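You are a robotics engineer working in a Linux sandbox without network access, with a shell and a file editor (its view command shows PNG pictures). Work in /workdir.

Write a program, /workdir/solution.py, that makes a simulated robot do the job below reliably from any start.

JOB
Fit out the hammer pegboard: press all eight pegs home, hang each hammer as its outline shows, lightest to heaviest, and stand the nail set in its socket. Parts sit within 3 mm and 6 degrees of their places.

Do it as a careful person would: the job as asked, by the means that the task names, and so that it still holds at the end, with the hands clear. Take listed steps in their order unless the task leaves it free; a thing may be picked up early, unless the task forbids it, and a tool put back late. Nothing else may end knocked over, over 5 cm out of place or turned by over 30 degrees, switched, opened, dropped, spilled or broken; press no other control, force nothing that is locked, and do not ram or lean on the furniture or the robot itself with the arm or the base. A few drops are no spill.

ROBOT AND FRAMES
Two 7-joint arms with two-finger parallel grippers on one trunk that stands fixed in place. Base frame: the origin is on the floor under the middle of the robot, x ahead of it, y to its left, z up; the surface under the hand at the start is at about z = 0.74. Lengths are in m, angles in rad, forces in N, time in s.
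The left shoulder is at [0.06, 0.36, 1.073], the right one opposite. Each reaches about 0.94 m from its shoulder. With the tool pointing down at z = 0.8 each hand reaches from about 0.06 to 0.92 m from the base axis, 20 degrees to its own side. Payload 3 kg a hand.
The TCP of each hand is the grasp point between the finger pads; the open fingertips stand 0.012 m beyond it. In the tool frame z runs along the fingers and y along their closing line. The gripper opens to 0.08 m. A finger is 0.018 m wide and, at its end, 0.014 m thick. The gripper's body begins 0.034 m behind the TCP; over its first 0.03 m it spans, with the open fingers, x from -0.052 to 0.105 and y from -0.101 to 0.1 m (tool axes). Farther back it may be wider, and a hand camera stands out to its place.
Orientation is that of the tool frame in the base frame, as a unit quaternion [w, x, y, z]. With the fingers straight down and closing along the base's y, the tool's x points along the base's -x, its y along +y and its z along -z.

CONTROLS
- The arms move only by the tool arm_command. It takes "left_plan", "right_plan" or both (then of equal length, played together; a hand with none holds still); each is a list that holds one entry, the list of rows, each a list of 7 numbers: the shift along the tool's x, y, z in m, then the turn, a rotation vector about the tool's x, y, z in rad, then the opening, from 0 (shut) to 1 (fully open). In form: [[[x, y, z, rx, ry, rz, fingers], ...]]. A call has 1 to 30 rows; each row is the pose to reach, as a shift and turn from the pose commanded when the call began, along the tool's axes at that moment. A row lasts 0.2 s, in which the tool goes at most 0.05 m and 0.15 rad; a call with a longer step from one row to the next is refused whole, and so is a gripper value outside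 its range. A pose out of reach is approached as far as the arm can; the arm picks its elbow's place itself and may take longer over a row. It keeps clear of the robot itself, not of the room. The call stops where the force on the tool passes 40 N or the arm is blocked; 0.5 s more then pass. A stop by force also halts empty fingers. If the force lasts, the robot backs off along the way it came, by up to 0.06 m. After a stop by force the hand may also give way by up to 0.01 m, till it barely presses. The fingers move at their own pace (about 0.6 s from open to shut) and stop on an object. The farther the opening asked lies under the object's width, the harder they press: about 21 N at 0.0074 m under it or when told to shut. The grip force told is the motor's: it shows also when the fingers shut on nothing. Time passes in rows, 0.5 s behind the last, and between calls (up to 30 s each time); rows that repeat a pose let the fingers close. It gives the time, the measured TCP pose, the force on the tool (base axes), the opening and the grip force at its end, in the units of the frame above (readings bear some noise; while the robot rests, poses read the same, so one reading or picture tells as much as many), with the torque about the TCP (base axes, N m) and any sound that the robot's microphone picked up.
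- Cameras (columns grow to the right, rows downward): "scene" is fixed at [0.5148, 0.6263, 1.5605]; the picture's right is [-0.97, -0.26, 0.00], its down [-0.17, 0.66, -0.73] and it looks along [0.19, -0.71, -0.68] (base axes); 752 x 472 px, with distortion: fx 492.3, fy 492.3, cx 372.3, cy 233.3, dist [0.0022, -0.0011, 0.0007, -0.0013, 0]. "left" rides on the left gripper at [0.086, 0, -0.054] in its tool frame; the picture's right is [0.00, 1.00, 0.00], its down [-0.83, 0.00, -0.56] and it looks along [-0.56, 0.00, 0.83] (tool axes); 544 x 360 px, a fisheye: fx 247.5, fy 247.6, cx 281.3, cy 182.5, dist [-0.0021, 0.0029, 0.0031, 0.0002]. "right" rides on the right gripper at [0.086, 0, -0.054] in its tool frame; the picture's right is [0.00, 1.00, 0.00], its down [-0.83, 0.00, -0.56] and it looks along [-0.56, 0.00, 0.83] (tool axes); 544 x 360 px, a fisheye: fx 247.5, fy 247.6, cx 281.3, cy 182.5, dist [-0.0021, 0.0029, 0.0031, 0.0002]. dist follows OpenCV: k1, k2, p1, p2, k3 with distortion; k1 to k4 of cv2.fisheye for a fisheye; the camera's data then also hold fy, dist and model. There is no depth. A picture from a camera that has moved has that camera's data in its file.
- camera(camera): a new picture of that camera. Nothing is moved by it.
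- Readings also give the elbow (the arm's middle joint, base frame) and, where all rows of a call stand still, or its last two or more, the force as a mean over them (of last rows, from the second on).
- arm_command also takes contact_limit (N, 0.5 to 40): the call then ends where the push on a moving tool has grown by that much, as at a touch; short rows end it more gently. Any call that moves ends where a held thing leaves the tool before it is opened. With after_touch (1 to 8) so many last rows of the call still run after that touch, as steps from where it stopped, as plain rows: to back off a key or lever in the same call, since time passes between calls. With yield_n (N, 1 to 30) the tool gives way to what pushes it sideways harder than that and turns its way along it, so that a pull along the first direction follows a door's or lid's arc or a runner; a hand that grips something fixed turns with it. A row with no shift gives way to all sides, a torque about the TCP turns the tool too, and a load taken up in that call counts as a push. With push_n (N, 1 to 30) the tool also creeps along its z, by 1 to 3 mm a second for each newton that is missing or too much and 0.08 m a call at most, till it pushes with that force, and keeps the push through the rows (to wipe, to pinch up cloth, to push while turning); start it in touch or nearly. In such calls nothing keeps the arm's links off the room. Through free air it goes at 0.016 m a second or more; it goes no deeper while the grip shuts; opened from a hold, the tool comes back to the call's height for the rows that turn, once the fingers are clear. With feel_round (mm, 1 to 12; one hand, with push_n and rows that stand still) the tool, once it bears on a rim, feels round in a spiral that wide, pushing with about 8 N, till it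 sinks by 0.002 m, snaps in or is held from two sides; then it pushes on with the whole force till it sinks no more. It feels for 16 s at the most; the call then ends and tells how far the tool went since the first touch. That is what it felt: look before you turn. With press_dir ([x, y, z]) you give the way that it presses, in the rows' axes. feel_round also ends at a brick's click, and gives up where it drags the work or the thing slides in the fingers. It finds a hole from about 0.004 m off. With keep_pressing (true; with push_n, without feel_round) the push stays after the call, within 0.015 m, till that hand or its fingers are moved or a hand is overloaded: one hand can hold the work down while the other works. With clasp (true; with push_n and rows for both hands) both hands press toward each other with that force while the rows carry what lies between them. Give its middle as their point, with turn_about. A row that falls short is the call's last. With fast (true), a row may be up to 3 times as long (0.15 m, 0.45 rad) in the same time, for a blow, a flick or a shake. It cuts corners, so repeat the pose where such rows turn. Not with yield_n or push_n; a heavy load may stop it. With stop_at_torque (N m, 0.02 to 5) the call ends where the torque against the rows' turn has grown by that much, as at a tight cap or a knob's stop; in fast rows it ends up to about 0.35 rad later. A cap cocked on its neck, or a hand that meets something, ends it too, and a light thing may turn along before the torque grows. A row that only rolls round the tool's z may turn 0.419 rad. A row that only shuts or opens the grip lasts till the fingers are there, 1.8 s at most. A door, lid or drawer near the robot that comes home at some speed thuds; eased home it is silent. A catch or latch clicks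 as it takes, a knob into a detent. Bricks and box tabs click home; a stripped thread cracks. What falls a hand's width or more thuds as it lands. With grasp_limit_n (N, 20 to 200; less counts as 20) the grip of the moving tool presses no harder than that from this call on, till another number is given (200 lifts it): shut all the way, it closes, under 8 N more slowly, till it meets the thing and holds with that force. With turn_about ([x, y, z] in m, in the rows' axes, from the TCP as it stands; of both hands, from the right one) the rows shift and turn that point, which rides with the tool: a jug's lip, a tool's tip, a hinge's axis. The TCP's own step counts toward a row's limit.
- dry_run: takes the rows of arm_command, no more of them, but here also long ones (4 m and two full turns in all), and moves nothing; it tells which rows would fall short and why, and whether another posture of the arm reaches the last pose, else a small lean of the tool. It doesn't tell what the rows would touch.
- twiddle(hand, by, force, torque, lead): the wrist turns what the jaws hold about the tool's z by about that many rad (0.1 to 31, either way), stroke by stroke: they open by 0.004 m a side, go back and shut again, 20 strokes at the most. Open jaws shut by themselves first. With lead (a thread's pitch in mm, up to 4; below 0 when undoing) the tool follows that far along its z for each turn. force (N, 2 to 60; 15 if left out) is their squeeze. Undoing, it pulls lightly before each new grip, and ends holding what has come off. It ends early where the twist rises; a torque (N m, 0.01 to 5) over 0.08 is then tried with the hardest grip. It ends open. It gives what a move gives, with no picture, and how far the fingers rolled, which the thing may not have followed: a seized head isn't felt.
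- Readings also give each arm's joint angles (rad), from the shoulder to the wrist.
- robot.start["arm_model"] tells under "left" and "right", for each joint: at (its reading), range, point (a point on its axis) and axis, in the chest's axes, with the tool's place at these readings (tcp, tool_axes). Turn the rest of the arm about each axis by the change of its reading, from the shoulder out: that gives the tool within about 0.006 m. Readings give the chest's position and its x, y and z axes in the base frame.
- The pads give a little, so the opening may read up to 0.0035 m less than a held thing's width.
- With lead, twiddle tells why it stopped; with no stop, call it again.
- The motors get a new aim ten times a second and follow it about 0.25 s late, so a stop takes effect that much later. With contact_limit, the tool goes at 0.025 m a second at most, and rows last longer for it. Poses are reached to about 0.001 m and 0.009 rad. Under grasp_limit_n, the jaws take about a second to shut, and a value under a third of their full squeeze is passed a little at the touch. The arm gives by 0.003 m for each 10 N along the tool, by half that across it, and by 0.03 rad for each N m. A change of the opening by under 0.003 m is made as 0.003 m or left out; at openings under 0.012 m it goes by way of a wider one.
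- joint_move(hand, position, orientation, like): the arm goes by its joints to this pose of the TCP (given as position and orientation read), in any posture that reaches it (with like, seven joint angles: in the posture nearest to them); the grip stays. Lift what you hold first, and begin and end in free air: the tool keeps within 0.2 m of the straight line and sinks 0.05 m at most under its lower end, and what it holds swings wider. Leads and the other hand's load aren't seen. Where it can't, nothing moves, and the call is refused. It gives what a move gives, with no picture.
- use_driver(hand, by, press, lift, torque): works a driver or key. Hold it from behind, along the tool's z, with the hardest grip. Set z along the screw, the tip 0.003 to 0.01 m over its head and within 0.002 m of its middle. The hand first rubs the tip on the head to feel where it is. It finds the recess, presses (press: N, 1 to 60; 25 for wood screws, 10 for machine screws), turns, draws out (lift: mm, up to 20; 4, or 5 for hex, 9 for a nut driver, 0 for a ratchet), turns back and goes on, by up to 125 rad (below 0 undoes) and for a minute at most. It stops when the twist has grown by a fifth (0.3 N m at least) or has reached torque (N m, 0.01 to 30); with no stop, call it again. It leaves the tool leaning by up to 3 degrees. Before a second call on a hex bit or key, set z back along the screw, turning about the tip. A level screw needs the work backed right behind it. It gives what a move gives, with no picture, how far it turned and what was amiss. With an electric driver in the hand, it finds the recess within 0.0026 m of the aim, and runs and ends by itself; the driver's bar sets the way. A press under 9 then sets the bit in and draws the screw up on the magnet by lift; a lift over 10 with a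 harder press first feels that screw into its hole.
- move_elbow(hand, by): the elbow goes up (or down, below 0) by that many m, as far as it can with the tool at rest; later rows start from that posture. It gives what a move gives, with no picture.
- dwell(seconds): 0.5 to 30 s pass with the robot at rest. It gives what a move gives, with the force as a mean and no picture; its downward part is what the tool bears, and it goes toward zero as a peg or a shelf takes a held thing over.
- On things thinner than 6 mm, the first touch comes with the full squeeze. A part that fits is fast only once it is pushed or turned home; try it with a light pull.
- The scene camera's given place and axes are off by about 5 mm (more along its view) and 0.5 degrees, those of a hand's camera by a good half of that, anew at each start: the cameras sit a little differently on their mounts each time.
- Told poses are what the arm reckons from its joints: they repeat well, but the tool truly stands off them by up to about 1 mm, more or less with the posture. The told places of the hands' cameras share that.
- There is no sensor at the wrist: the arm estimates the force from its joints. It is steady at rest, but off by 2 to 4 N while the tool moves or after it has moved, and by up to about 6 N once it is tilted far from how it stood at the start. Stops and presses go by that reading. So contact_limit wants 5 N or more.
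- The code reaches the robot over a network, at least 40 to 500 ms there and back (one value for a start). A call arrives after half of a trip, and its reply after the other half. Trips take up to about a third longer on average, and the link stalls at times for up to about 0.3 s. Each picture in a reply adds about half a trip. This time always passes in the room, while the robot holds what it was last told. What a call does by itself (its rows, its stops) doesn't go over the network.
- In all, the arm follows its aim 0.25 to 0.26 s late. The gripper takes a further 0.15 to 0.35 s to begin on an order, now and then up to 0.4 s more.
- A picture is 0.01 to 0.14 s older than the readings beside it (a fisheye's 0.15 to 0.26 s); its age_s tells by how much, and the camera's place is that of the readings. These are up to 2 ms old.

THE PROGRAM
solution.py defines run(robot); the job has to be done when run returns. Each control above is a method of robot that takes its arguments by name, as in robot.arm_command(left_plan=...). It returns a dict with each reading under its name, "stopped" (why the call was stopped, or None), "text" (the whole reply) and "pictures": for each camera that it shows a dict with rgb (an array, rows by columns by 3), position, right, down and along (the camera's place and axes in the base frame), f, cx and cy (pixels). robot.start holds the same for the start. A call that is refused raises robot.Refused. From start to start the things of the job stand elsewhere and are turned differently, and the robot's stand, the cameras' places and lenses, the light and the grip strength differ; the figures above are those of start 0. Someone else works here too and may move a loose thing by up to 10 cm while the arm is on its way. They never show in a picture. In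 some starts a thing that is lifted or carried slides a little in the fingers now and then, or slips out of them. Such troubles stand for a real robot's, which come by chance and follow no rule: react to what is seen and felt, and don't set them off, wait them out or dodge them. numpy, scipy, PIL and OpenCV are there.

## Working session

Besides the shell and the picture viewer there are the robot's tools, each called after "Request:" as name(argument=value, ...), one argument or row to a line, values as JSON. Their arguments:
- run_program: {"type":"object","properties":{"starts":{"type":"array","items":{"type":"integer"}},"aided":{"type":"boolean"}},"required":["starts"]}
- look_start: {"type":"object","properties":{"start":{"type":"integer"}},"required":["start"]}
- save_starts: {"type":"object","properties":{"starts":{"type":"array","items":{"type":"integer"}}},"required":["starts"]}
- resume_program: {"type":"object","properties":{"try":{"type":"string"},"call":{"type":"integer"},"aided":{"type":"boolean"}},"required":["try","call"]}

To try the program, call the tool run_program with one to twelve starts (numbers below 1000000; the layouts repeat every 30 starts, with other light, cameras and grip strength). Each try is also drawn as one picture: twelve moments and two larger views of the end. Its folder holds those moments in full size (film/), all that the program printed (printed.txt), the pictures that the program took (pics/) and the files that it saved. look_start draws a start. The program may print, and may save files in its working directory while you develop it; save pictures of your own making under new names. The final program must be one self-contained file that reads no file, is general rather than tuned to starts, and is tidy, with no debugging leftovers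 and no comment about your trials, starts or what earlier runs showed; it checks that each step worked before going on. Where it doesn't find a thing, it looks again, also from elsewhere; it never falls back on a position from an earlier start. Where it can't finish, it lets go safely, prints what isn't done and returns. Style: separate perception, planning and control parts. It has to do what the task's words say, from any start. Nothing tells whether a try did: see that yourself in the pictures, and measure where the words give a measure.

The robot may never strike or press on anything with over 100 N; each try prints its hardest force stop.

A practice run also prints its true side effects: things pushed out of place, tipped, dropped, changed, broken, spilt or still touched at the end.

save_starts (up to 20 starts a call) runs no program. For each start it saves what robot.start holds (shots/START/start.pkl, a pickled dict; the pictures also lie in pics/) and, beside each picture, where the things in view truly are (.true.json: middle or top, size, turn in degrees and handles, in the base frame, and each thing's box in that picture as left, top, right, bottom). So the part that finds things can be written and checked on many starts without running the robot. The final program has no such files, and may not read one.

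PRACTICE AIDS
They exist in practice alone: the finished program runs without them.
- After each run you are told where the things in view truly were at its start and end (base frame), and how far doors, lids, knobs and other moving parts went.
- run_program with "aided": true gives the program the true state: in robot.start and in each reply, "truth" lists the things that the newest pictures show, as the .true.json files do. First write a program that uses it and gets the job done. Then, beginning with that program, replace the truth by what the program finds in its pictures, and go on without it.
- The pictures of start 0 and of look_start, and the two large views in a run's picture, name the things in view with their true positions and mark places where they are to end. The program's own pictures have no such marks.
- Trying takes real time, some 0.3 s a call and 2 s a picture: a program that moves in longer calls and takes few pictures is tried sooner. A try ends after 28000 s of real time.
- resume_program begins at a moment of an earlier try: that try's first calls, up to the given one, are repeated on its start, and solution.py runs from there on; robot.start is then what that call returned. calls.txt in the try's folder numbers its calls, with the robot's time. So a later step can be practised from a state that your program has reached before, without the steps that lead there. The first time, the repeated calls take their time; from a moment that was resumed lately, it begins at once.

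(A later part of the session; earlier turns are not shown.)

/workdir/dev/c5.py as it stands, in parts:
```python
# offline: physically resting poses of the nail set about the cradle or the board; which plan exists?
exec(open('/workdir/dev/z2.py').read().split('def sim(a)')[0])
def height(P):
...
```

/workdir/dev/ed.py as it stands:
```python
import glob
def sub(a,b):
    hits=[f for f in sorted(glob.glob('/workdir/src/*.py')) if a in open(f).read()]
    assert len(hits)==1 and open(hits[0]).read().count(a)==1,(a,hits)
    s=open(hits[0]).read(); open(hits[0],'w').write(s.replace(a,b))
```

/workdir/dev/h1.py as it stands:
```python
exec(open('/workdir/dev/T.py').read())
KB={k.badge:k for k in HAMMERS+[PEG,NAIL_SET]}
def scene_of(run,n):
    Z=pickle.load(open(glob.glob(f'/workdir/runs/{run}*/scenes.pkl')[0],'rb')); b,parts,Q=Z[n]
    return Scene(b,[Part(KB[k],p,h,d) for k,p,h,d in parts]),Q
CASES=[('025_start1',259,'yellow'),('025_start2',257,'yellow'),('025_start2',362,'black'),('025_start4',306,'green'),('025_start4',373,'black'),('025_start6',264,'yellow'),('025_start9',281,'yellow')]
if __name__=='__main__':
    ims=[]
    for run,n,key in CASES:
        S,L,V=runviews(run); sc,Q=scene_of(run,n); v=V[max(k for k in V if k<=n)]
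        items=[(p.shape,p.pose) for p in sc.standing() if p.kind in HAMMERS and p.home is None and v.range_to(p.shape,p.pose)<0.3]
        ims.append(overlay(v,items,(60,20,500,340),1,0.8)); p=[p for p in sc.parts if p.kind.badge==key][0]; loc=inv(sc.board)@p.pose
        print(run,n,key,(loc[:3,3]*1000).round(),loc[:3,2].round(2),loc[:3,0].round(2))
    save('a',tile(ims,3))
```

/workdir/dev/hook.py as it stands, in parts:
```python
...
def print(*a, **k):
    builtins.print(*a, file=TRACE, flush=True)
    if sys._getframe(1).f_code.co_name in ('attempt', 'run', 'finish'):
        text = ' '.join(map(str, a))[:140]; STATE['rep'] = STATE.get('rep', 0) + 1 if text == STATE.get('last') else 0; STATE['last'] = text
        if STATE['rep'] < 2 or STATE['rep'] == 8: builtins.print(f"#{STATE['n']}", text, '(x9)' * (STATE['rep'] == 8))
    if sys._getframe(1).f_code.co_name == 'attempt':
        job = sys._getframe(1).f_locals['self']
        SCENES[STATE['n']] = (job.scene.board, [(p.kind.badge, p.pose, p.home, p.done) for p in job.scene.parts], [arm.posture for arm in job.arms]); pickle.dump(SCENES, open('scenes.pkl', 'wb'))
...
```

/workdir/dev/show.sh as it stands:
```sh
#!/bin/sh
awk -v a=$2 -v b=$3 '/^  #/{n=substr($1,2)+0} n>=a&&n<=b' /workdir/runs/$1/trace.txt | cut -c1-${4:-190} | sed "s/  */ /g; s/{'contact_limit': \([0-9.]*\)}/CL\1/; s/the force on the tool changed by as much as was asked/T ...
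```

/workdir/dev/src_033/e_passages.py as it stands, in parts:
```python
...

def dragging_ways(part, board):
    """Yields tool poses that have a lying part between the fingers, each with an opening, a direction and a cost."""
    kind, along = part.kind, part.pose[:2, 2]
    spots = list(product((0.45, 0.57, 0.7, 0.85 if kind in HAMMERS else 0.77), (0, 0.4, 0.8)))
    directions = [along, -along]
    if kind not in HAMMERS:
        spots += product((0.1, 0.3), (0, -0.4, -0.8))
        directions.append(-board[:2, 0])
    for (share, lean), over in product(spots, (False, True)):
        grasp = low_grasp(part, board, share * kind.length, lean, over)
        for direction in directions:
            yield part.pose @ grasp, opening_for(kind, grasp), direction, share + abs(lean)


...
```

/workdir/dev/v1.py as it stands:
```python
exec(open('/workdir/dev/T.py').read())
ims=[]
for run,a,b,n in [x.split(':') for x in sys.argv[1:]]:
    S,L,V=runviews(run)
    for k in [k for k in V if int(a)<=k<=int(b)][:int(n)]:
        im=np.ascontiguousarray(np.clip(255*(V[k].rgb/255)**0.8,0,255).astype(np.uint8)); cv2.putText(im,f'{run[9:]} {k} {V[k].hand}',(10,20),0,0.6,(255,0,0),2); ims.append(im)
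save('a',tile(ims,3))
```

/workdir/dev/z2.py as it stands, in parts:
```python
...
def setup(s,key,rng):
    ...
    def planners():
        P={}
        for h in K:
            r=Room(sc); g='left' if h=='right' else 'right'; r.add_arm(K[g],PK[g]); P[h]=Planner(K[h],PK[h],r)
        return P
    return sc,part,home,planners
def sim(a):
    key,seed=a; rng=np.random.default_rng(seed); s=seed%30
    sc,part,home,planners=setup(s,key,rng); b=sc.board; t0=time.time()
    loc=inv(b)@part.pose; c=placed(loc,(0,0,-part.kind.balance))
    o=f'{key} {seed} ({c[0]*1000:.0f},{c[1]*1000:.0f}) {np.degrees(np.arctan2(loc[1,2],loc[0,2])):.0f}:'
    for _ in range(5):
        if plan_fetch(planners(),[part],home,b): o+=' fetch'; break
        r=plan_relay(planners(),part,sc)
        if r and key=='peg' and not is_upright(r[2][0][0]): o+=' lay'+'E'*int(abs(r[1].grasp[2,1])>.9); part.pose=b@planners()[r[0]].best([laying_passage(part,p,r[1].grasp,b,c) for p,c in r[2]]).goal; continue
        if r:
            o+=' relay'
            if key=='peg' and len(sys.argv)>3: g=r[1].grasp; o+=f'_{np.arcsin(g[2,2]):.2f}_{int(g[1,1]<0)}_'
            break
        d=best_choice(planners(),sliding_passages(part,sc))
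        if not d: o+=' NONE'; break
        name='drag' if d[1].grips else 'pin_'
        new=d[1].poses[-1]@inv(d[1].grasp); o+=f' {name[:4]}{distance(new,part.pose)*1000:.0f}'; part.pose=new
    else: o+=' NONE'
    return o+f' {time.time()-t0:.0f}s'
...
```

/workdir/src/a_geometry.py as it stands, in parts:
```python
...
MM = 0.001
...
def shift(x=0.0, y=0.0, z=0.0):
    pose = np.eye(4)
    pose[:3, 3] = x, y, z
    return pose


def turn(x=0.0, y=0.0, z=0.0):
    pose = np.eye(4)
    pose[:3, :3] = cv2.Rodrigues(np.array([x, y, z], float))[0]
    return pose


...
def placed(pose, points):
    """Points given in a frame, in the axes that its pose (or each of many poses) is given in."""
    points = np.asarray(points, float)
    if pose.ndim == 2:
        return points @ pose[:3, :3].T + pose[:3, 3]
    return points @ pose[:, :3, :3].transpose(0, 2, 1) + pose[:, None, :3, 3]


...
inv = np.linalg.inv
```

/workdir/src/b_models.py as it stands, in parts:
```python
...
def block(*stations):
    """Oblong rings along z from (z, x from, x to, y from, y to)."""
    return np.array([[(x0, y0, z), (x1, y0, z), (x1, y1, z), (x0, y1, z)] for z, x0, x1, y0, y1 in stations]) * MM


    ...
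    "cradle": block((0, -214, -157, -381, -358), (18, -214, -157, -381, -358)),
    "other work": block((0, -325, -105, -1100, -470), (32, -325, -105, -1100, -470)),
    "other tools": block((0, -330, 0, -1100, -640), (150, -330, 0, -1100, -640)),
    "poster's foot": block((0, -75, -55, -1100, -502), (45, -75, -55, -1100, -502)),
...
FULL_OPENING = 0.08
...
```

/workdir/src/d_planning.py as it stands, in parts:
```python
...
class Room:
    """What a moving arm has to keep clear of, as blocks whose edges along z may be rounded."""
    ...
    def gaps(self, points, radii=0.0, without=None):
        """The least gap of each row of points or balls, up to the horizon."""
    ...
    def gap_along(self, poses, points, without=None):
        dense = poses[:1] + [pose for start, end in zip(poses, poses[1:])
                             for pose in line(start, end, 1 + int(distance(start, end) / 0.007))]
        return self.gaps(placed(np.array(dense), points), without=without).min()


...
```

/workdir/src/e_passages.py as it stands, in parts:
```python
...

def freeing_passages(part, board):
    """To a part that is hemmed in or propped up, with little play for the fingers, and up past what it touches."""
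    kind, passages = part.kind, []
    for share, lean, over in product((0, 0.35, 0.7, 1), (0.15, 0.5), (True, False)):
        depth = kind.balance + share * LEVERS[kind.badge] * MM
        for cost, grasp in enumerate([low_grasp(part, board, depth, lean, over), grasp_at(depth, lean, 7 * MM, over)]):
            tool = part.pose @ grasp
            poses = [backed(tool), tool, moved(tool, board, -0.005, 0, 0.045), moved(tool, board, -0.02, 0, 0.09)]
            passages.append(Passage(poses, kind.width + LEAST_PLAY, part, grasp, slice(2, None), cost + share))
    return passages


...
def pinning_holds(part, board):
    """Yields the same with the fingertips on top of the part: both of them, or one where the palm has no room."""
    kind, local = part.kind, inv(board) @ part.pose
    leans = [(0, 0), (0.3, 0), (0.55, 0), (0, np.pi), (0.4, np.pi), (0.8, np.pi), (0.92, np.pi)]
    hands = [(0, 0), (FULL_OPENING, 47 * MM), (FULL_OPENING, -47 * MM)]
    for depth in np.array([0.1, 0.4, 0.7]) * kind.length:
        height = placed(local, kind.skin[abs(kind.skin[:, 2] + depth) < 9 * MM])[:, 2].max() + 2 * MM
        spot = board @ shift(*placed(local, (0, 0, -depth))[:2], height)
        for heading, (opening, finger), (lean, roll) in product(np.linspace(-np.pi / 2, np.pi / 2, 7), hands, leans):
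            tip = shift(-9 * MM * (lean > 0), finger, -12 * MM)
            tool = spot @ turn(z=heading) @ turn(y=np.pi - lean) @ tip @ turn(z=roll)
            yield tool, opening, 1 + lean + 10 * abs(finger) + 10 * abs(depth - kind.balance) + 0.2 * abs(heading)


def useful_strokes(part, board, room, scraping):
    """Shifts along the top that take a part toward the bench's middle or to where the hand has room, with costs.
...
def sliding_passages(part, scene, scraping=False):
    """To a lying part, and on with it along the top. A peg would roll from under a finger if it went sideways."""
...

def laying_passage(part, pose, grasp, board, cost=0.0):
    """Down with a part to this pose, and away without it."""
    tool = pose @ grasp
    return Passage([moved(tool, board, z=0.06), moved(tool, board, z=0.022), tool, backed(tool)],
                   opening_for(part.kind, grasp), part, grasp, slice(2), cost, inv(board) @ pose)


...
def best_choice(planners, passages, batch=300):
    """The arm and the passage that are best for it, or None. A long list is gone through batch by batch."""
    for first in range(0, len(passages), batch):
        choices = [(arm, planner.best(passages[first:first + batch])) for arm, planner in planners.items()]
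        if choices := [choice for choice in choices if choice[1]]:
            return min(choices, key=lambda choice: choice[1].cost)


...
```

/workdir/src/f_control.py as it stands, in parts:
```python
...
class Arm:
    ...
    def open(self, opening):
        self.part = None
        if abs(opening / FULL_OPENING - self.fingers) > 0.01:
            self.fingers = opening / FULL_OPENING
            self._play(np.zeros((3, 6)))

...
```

View /workdir/view/a.png

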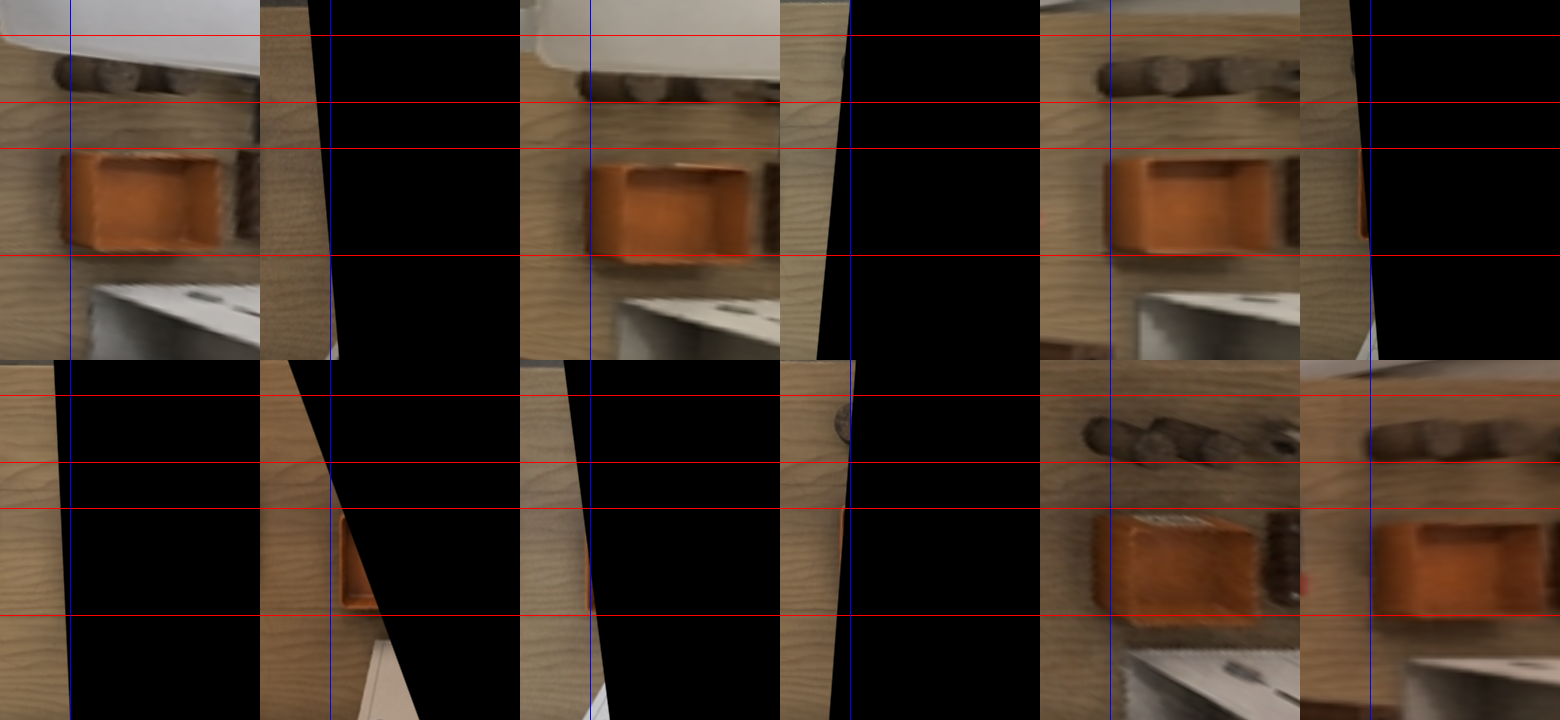

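```bash
cd /workdir && cat > /tmp/e4.py <<'EOF'
exec(open('/workdir/dev/ed.py').read())
sub('''    "other work": block((0, -325, -105, -1100, -470), (32, -325, -105, -1100, -470)),
''','''    "tray": block((0, -210, -105, -1100, -470), (32, -210, -105, -1100, -470)),
    "stock": block((0, -325, -258, -1100, -466), (36, -325, -258, -1100, -466)),
''')
sub('''    leans = [(0, 0), (0.3, 0), (0.55, 0), (0, np.pi), (0.4, np.pi), (0.8, np.pi), (0.92, np.pi)]
    hands = [(0, 0), (FULL_OPENING, 47 * MM), (FULL_OPENING, -47 * MM)]
''','''    ways = [(0, roll, edge) for roll, edge in ((0, 0), (0, 6), (0, -6), (np.pi, 0))]
    ways += [(lean, 0, 9) for lean in (0.3, 0.55)] + [(lean, np.pi, 9) for lean in (0.4, 0.8, 0.92)]
    hands = [(0, 0), (FULL_OPENING, 47), (FULL_OPENING, -47)]
''')
sub('''        for heading, (opening, finger), (lean, roll) in product(np.linspace(-np.pi / 2, np.pi / 2, 7), hands, leans):
            tip = shift(-9 * MM * (lean > 0), finger, -12 * MM)
            tool = spot @ turn(z=heading) @ turn(y=np.pi - lean) @ tip @ turn(z=roll)
            yield tool, opening, 1 + lean + 10 * abs(finger) + 10 * abs(depth - kind.balance) + 0.2 * abs(heading)
''','''        for heading, (opening, finger), (lean, roll, edge) in product(np.linspace(-0.5, 0.5, 7) * np.pi, hands, ways):
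            tip = shift(-edge * MM, finger * MM, -12 * MM)
            cost = 1 + lean + 0.03 * abs(edge) + 0.01 * abs(finger) + 0.2 * abs(heading) + 9 * abs(depth - kind.balance)
            yield spot @ turn(z=heading) @ turn(y=np.pi - lean) @ tip @ turn(z=roll), opening, cost
''')
EOF
python3 /tmp/e4.py && awk 'length>120{print FILENAME": "FNR": "length}' src/*.py; export OMP_NUM_THREADS=1; python3 dev/c6.py 037_start5:690 037_start8:715; cat /tmp/off.txt | tail -n +7; ps aux | grep dev/ | head
```

```text
037_start5 689 top [-151. -465.    5.] tip [-255. -468.    5.]
   fetch None relay None slide right cost 1.0 o0 grasp [-18.   3. -78.] stroke [55. 58.  0.] grips False 12s 6s
037_start8 716 top [-147. -468.    5.] tip [-251. -465.    5.]
   fetch None relay None slide right cost 0.1 o35 grasp [ -9.   0. -80.] stroke [ 2. 50.  0.] grips True 14s 3s
Counter({'relay': 24, 'lay relay': 7, 'layE relay': 5, 'drag relay': 2, 'pin_ layE relay': 1, 'drag NONE': 1})
7 (-42,-100) -178: drag30
ok 0.975 max time 124
Counter({'fetch': 12, 'relay': 2, 'NONE': 1, 'drag fetch': 1})
2 (-283,82) 173:
ok 0.9375 max time 14
agent      440  0.0  0.1   6064  5068 ?        Ss   Dec24   0:02 bash /dev/fd/3
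agent    13716  0.0  0.0   5804  2732 ?        S    11:06   0:00 bash /dev/fd/3
agent    14073  0.0  0.0   6064  3376 ?        S    11:36   0:00 bash /dev/fd/3
agent    14074  0.0  0.0   5804  3016 ?        S    11:36   0:00 bash /dev/fd/3
agent    14095  0.0  0.0   4320  2648 ?        S    11:37   0:00 grep dev/
```

```bash
cd /workdir && dev/show.sh 037_start5 306 360 200 | grep -v "^plan_\|^best_\|joint\|^gap" | head -70; python3 dev/v1.py 037_start5:316:360:6
```

```text
 #306 t=656 arm_c r [ 689.9 -274.3 777. ] F[0.3, 0.4, -4.5] o19.8 
 #307 t=658 arm_c r [ 690.1 -274.5 836.4] F[2.2, -1.3, -4.3] o19.8 
 #311 t=666 arm_c r [767.3 71.3 976.7] F[-2.9, 0.9, -2.9] o19.8 CL15 
fit_held green s=0.89 v=0.61 w=0.87 moved [-0.4 -0.1 -0.2 0. 0.5 0.1] err [0.9 0.6 0.6] truth [770. 71. 923.] yaw -90.0 tilt 2 (0.1s)
fit_board s=0.94 v=0.42 w=0.93 [872.5 -15.7 740.7] yaw 0.26 (0.1s)
 #314 t=669 arm_c r [768.4 69.8 976.5] F[-1.2, 0.6, -2.9] o19.8 
 #315 t=675 arm_c r [847.4 70.4 976.9] F[-4.2, 1.5, -3.5] o19.8 CL9.0 
 #316 t=678 arm_c r [847.9 70.4 962.3] F[-0.2, 0.6, -2.1] o19.8 CL7 
 #317 t=680 arm_c r [847.7 70.4 958.9] F[-1.6, -0.5, -0.7] o19.8 CL5 
 #318 t=682 arm_c r [847.8 70.3 959.2] F[-1.8, 0.9, -1.3] o42.8 
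 #319 t=685 arm_c r [762.6 69.6 959.3] F[-1.6, 1.6, 0.9] o42.8 
fit_placed green s=0.97 v=0.73 w=0.97 off [ 0.7 -1.3 -0.5 1.8 -0.3 -0.3] err [2.8 0.5 1.4] truth [853. 73. 904.] yaw -91.0 tilt 1 (0.1s)
misplacement 0.91 (0.0s)
8 oz curved claw hammer: it doesn't sit right
 #323 t=691 arm_c r [806.5 71.6 957.7] F[-3.2, 0.2, -1.1] o42.8 CL15 
 #324 t=696 arm_c r [849.9 71.6 958.4] F[-3.0, -1.3, -2.5] o42.8 CL9.0 
 #325 t=698 arm_c r [849.8 71.5 958. ] F[-2.7, -1.0, -2.1] o19.9 
 #326 t=699 arm_c r [849.5 71.5 960. ] F[-3.1, -0.2, -3.2] o19.9 
 #327 t=701 arm_c r [848.5 71.2 976.7] F[-2.0, 0.0, -4.6] o19.9 
 #328 t=704 arm_c r [738.2 71.9 977.2] F[-1.0, -0.1, -5.1] o19.9 
 #330 t=708 arm_c r [767.5 71.5 976.8] F[-2.3, -0.2, -2.9] o19.9 CL15 
fit_held green s=0.90 v=0.62 w=0.88 moved [-1.4 -0.1 -0.7 0.2 -0. -0.1] err [0.4 0.9 0.2] truth [770. 71. 923.] yaw -91.0 tilt 1 (0.1s)
fit_board s=0.91 v=0.43 w=0.89 [872.1 -15.6 740.7] yaw 0.08 (0.2s)
 #333 t=711 arm_c r [769.4 70.5 977. ] F[-2.6, 0.2, -2.6] o19.9 
 #334 t=717 arm_c r [849.1 70.1 977.3] F[-2.0, 1.0, -3.2] o19.9 CL9.0 
 #335 t=719 arm_c r [848.8 70.4 962.7] F[-0.9, -0.9, -2.7] o19.9 CL7 
 #336 t=721 arm_c r [849.5 70.4 959.4] F[-3.4, 1.5, -2.4] o19.9 CL5 
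 #337 t=723 arm_c r [849.5 70.4 959.4] F[-4.6, 1.4, -0.7] o42.9 
 #338 t=726 arm_c r [763.6 70.8 959.3] F[-2.2, 0.9, 0.1] o42.9 
fit_placed green s=0.98 v=0.73 w=0.97 off [ 1.2 -0.6 -0.7 1.6 -0.9 -0.4] err [1.6 0.8 1.1] truth [856. 73. 904.] yaw -91.0 tilt 2 (0.1s)
misplacement 1.07 (0.0s)
8 oz curved claw hammer: it doesn't sit right
 #342 t=732 arm_c r [808.6 72.6 957. ] F[-2.4, 1.6, -1.5] o42.9 CL15 
 #343 t=737 arm_c r [850.6 72.4 957.4] F[-3.4, 0.7, -3.0] o42.9 CL9.0 
 #344 t=740 arm_c r [850.7 72.1 957.3] F[-3.2, -0.2, -2.7] o19.8 
 #345 t=741 arm_c r [850.8 72.2 960.6] F[-1.9, -0.2, -4.4] o19.8 
 #346 t=742 arm_c r [848.5 71.1 976.7] F[-2.0, 2.1, -3.9] o19.8 
 #347 t=746 arm_c r [738.3 72. 976.8] F[-1.0, 0.9, -3.6] o19.8 
 #349 t=749 arm_c r [767.4 71.1 977. ] F[-2.3, 1.1, -4.3] o19.8 CL15 
fit_held green s=0.89 v=0.62 w=0.87 moved [-0.7 -0.1 -0.1 0.2 -0.2 0.1] err [0.2 0.7 0.1] truth [771. 71. 924.] yaw -90.0 tilt 1 (0.1s)
fit_board s=0.89 v=0.43 w=0.87 [872.3 -15.3 740.7] yaw 0.09 (0.2s)
 #352 t=752 arm_c r [768.3 71.4 976.9] F[-3.0, 1.5, -3.7] o19.8 
 #353 t=758 arm_c r [848.2 71.5 977.5] F[-3.6, -0.9, -2.7] o19.8 CL9.0 
 #354 t=760 arm_c r [848.5 71.3 962.2] F[-2.8, 2.0, -2.6] o19.8 CL7 
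 #355 t=762 arm_c r [848.3 71.1 958.8] F[-2.2, 0.4, -2.8] o19.8 CL5 
 #356 t=764 arm_c r [848.3 71.2 958.8] F[-1.8, 0.2, 0.1] o42.8 
 #357 t=767 arm_c r [763.8 71.2 959.1] F[-1.9, 0.3, -0.3] o42.8 
fit_placed green s=0.97 v=0.73 w=0.94 off [ 0.7 0.1 -0.7 0.9 -1. -0.3] err [1.3 1.3 1.2] truth [856. 72. 904.] yaw -90.0 tilt 2 (0.2s)
misplacement 0.80 (0.0s)
 #360 t=772 arm_c l [ 349.9 499.9 1200. ] F[1.7, -0.8, -0.7] o43.6 
```

View /workdir/view/a.png

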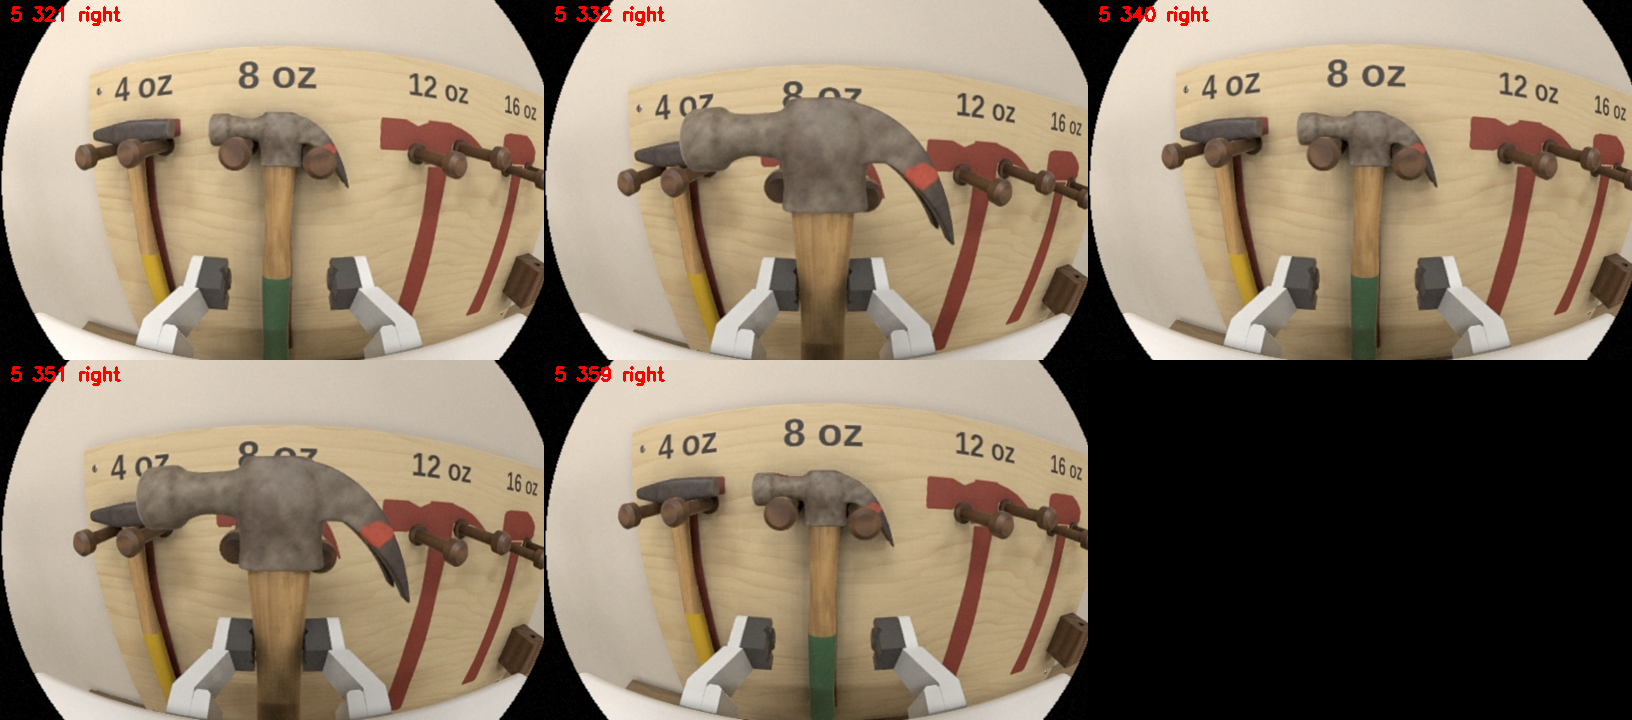

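```bash
cd /workdir && cat dev/x_slip.py; sleep 200; cat /tmp/off.txt | tail -n +13; cat src/[a-z]_*.py dev/hook.py dev/x_slip.py > solution.py; python3 -m py_compile solution.py
```

```text
# ---------------- experiment: open the fingers on purpose on the way home, then let the job recover ----------------
def run(robot):
    STATE['truth'] = robot.start.get('truth'); spy = Spy(robot)
    rng = np.random.default_rng(int(abs(robot.start['left_position'][0]) * 1e4) + SEED)
    plan = DROPS(rng); count = {}; armed = {}
    _take = Job.take
    def take(self, parts, home):
        _take(self, parts, home); arm = self.carrier; key = arm.part.kind.badge; count[key] = count.get(key, 0) + 1
        armed.clear()
        if count[key] in plan.get(key, ()): armed[arm] = int(rng.integers(1, 4))
        return arm
    Job.take = take
    _call = Arm._call
    def call(self, control, **kw):
        if self in armed and self.part and ('position' in kw or 'seconds' in kw):
            armed[self] -= 1
            if armed[self] <= 0 or 'seconds' in kw:
                del armed[self]
                where = inv(job.scene.board) @ self.pose @ inv(self.grasp)
                builtins.print(f"#{STATE['n']} DROP", self.part.kind.badge, (where[:3, 3] * 1000).round()); print('DROP')
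                spy.arm_command(**{f'{self.side}_plan': [[[0, 0, 0, 0, 0, 0, 0.8]] * 6]})
                spy.arm_command(**{f'{self.side}_plan': [[[0, 0, 0, 0, 0, 0, 0]] * 5]})
        return _call(self, control, **kw)
    Arm._call = call
    for name in ('slide', 'lay'):
        def mk(f, name):
            def g(self, arm, *a, **k):
                builtins.print(f"#{STATE['n']}", name, (arm.part or a[0].part).kind.badge, '' if name == 'lay' else 'drag' if a[0].grips else 'rake'); return f(self, arm, *a, **k)
            return g
        setattr(Job, name, mk(getattr(Job, name), name))
    job = Job(spy)
    try: job.run()
    except Exception: traceback.print_exc(file=sys.stdout)
    pickle.dump((robot.start, LOG), open('log.pkl', 'wb'))
    print('calls', STATE['n'], 't', STATE['t'], 'cpu', time.process_time())
SEED = 1
DROPS = lambda rng: {k: [1] for k in rng.choice(['yellow', 'green', 'black', 'white'], 2, replace=False)}
Counter({'fetch': 12, 'pin_ fetch': 2, 'NONE': 2})
6 (-270,-63) 166: | 12 (-258,-63) 168:
ok 0.875 max time 11
Counter({'fetch': 14, 'relay': 1, 'pin_ fetch': 1})

ok 1.0 max time 8
Counter({'fetch': 12, 'pin_ fetch': 1, 'NONE': 1, 'drag fetch': 1, 'relay': 1})
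11 (-68,-286) 61:
ok 0.9375 max time 11
```

```bash
cd /workdir && export OMP_NUM_THREADS=1; cat > /tmp/k.py <<'EOF'
exec(open('/workdir/dev/z2.py').read().split('def sim(a)')[0])
old={}
for f in sorted(glob.glob('/workdir/dev/src_033/[a-z]_*.py')): exec(compile(open(f).read(),f,'exec'),old)
import inspect
s=open('/workdir/dev/src_033/e_passages.py').read(); print(s[s.index('def dragging_') if 'def dragging_' in s else s.index('def freeing_passages'):s.index('def laying_passage')][:4500])
for key,seed in [('green',6),('green',12),('yellow',2),('white',11)]:
    rng=np.random.default_rng(seed); sc,part,home,planners=setup(seed%30,key,rng); b=sc.board; room=Room(sc)
    loc=inv(b)@part.pose; print(key,seed,'top',(loc[:3,3]*1000).round(),'end',(placed(loc,(0,0,-part.kind.length))*1000).round())
    for scr in (False,True):
        st=useful_strokes(part,b,room,scr); sl=sliding_passages(part,sc,scr); print('  scr',scr,len(st),[(s[:2]*1000).round().tolist() for s,_ in st][:6],len(sl),sum(x.grips for x in sl),bool(best_choice(planners(),sl)))
    print('  free',bool(best_choice(planners(),freeing_passages(part,b))))
EOF
python3 /tmp/k.py
```

```text
def dragging_ways(part, board):
    """Yields tool poses that have a lying part between the fingers, each with an opening, a direction and a cost."""
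    kind, along = part.kind, part.pose[:2, 2]
    spots = list(product((0.45, 0.57, 0.7, 0.85 if kind in HAMMERS else 0.77), (0, 0.4, 0.8)))
    directions = [along, -along]
    if kind not in HAMMERS:
        spots += product((0.1, 0.3), (0, -0.4, -0.8))
        directions.append(-board[:2, 0])
    for (share, lean), over in product(spots, (False, True)):
        grasp = low_grasp(part, board, share * kind.length, lean, over)
        for direction in directions:
            yield part.pose @ grasp, opening_for(kind, grasp), direction, share + abs(lean)


def raking_ways(part, board):
    """Yields the same with the fingertips behind the part: both of them, or one where the palm has no room."""
    kind = part.kind
    middle = placed(inv(board) @ part.pose, (0, 0, -kind.balance))
    under = board @ shift(*middle[:2], top_under(middle) + TIP_GAP)
    leans = [(0, 0), (0.3, 0), (0.55, 0), (0, np.pi), (0.4, np.pi), (0.8, np.pi), (0.92, np.pi)]
    hands = [(kind.width, 0), (FULL_OPENING, 47 * MM), (FULL_OPENING, -47 * MM)]
    for heading, (opening, finger), aside in product(np.radians(np.arange(-90, 91, 22.5)), hands, (0, 1, -1, 2, -2)):
        frame = under @ turn(z=heading) @ shift(y=0.02 * aside + finger)
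        x, y, z = placed(inv(frame) @ part.pose, kind.skin).T
        off_finger = abs(abs(y) - opening / 2 - 7 * MM)
        cost = 2 + 3 * (frame[:3, 0] @ part.pose[:3, 2]) ** 2 + 0.7 * abs(aside) + 20 * abs(finger)
        for lean, roll in leans if off_finger.min() < 3 * MM else ():
            behind = (x + z * np.tan(lean))[off_finger < 12 * MM].max() + 3 * MM
            tool = frame @ shift(behind) @ turn(y=np.pi - lean) @ shift(-9 * MM, 0, -12 * MM) @ turn(z=roll)
            yield tool, opening, -frame[:2, 0], cost + lean


def sliding_passages(part, board, room):
    """To a lying part, and on with it along the top: toward the bench's middle, or to where the hand has room."""
    hands = np.array([placed(grasp, hand_points(opening_for(part.kind, grasp)))
                      for grasp, _ in carrying_grasps(part, board)[:3]])

    @cache
    def stroke_cost(*stroke):
        end = shift(*stroke) @ part.pose
        spots = placed(inv(board) @ [part.pose, end], [(0, 0, -part.kind.balance)])[:, 0, :2]
        before, after = norm(spots - np.clip(spots, *BENCH_MIDDLE))
        cramped = room.gaps(placed(end, hands), without=part).max() < 4 * MM
        useless = spots[1, 0] < min(spots[0, 0] - 5 * MM, SAFE_FROM_EDGE) or cramped and after > before
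        return np.inf if useless else 30 * (after - before) + 5 * cramped

    passages = []
    for grips, ways in ((True, dragging_ways(part, board)), (False, raking_ways(part, board))):
        for tool, opening, direction, cost in ways:
            if room.gaps(placed(tool[None], hand_points(opening)), without=part) < MM:
                continue
            for length in (0.03, 0.05, 0.07) if grips else (0.04, 0.07, 0.11):
                poses = [backed(tool)] + [shift(*share * length * direction) @ tool for share in (0, 0.3, 1)]
                grasp, extra = inv(part.pose) @ tool, stroke_cost(*length * direction) + 10 * length * (not grips)
                passages.append(Passage(poses, opening, part, grasp, slice(2, None), cost + extra, grips=grips))
    return sorted([passage for passage in passages if passage.cost < np.inf], key=lambda passage: passage.cost)[:300]



green 6 top [-340.  -45.   12.] end [ -98. -107.   10.]
  scr False 0 [] 0 0 False
  scr True 12 [[26.0, 15.0], [43.0, 25.0], [69.0, 41.0], [7.0, 29.0], [12.0, 48.0], [20.0, 77.0]] 1500 18 True
  free True
green 12 top [-328.  -49.   12.] end [-84. -99.  10.]
  scr False 0 [] 0 0 False
  scr True 12 [[25.0, 16.0], [42.0, 27.0], [67.0, 44.0], [6.0, 29.0], [10.0, 49.0], [16.0, 78.0]] 1500 6 True
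  free True
yellow 2 top [-342.   89.    9.] end [-118.   64.    8.]
  scr False 0 [] 0 0 False
  scr True 13 [[23.0, 19.0], [39.0, 31.0], [63.0, 50.0], [3.0, 30.0], [6.0, 50.0], [9.0, 79.0]] 1500 0 True
  free True
white 11 top [ -42. -240.   16.] end [-157. -450.   11.]
  scr False 0 [] 0 0 False
  scr True 12 [[-8.0, 29.0], [-14.0, 48.0], [-22.0, 77.0], [-26.0, 14.0], [-44.0, 24.0], [-70.0, 38.0]] 1500 18 True
  free False
```

```bash
cd /workdir && export OMP_NUM_THREADS=1; cat > /tmp/k.py <<'EOF'
exec(open('/workdir/dev/z2.py').read().split('def sim(a)')[0])
for key,seed in [('green',6),('yellow',2),('white',11),('white',1),('black',1),('green',1),('yellow',1)]:
    rng=np.random.default_rng(seed); sc,part,home,planners=setup(seed%30,key,rng); b=sc.board; room=Room(sc)
    print(key,'lowest',(placed(inv(b)@part.pose,part.kind.skin)[:,2].min()*1000).round(1),'gap',(room.gaps(placed(part.pose,part.kind.skin)[None],without=part)*1000).round(1))
    print('  ',[((s[:2]*1000).round().tolist(),round(1000*room.gap_along([shift(*0.3*s)@part.pose,shift(*s)@part.pose],part.kind.skin,part),1)) for scr in (0,1) for s,_ in useful_strokes(part,b,room,scr)][::3])
EOF
python3 /tmp/k.py | sed 's/np.float64//g'
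```

```text
green lowest 0.0 gap [3.]
   [([26.0, 15.0], (-9.5)), ([7.0, 29.0], (-9.8)), ([15.0, -26.0], (-0.8)), ([29.0, -7.0], (-9.5))]
yellow lowest 0.0 gap [1.5]
   [([23.0, 19.0], (-4.5)), ([3.0, 30.0], (-9.7)), ([-3.0, -30.0], (-8.9)), ([50.0, -63.0], (-9.1)), ([79.0, -9.0], (-9.1))]
white lowest -0.0 gap [3.]
   [([-8.0, 29.0], (-4.5)), ([-26.0, 14.0], (-5.0)), ([-29.0, -8.0], (-3.8)), ([-14.0, -26.0], (-12.0))]
white lowest -0.0 gap [3.]
   [([22.0, -21.0], (3.0)), ([80.0, 2.0], (3.0)), ([55.0, 58.0], (2.3)), ([1.0, -30.0], (3.0)), ([36.0, -35.0], (1.1))]
black lowest 0.0 gap [3.]
   [([2.0, -30.0], (3.0)), ([23.0, -19.0], (2.7)), ([30.0, 2.0], (-4.7)), ([19.0, 23.0], (-3.5))]
green lowest 0.0 gap [2.4]
   [([-23.0, 20.0], (3.0)), ([-50.0, -3.0], (3.0)), ([-33.0, -38.0], (-10.6)), ([38.0, -33.0], (-10.1)), ([20.0, 23.0], (-9.5)), ([-3.0, 50.0], (-5.9))]
yellow lowest 0.0 gap [3.]
   [([30.0, 5.0], (3.0)), ([17.0, 25.0], (3.0)), ([5.0, -30.0], (-10.2)), ([25.0, -17.0], (-10.3))]
```

```bash
cd /workdir && sed -i "s/^SEED = 1/SEED = 2/; s/else 'rake'/else 'pin'/" dev/x_slip.py && cat src/[a-z]_*.py dev/hook.py dev/x_slip.py > solution.py; python3 -m py_compile solution.py; rm -rf dev/src_038; cp -r src dev/src_038
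```

```text
(no output)
```

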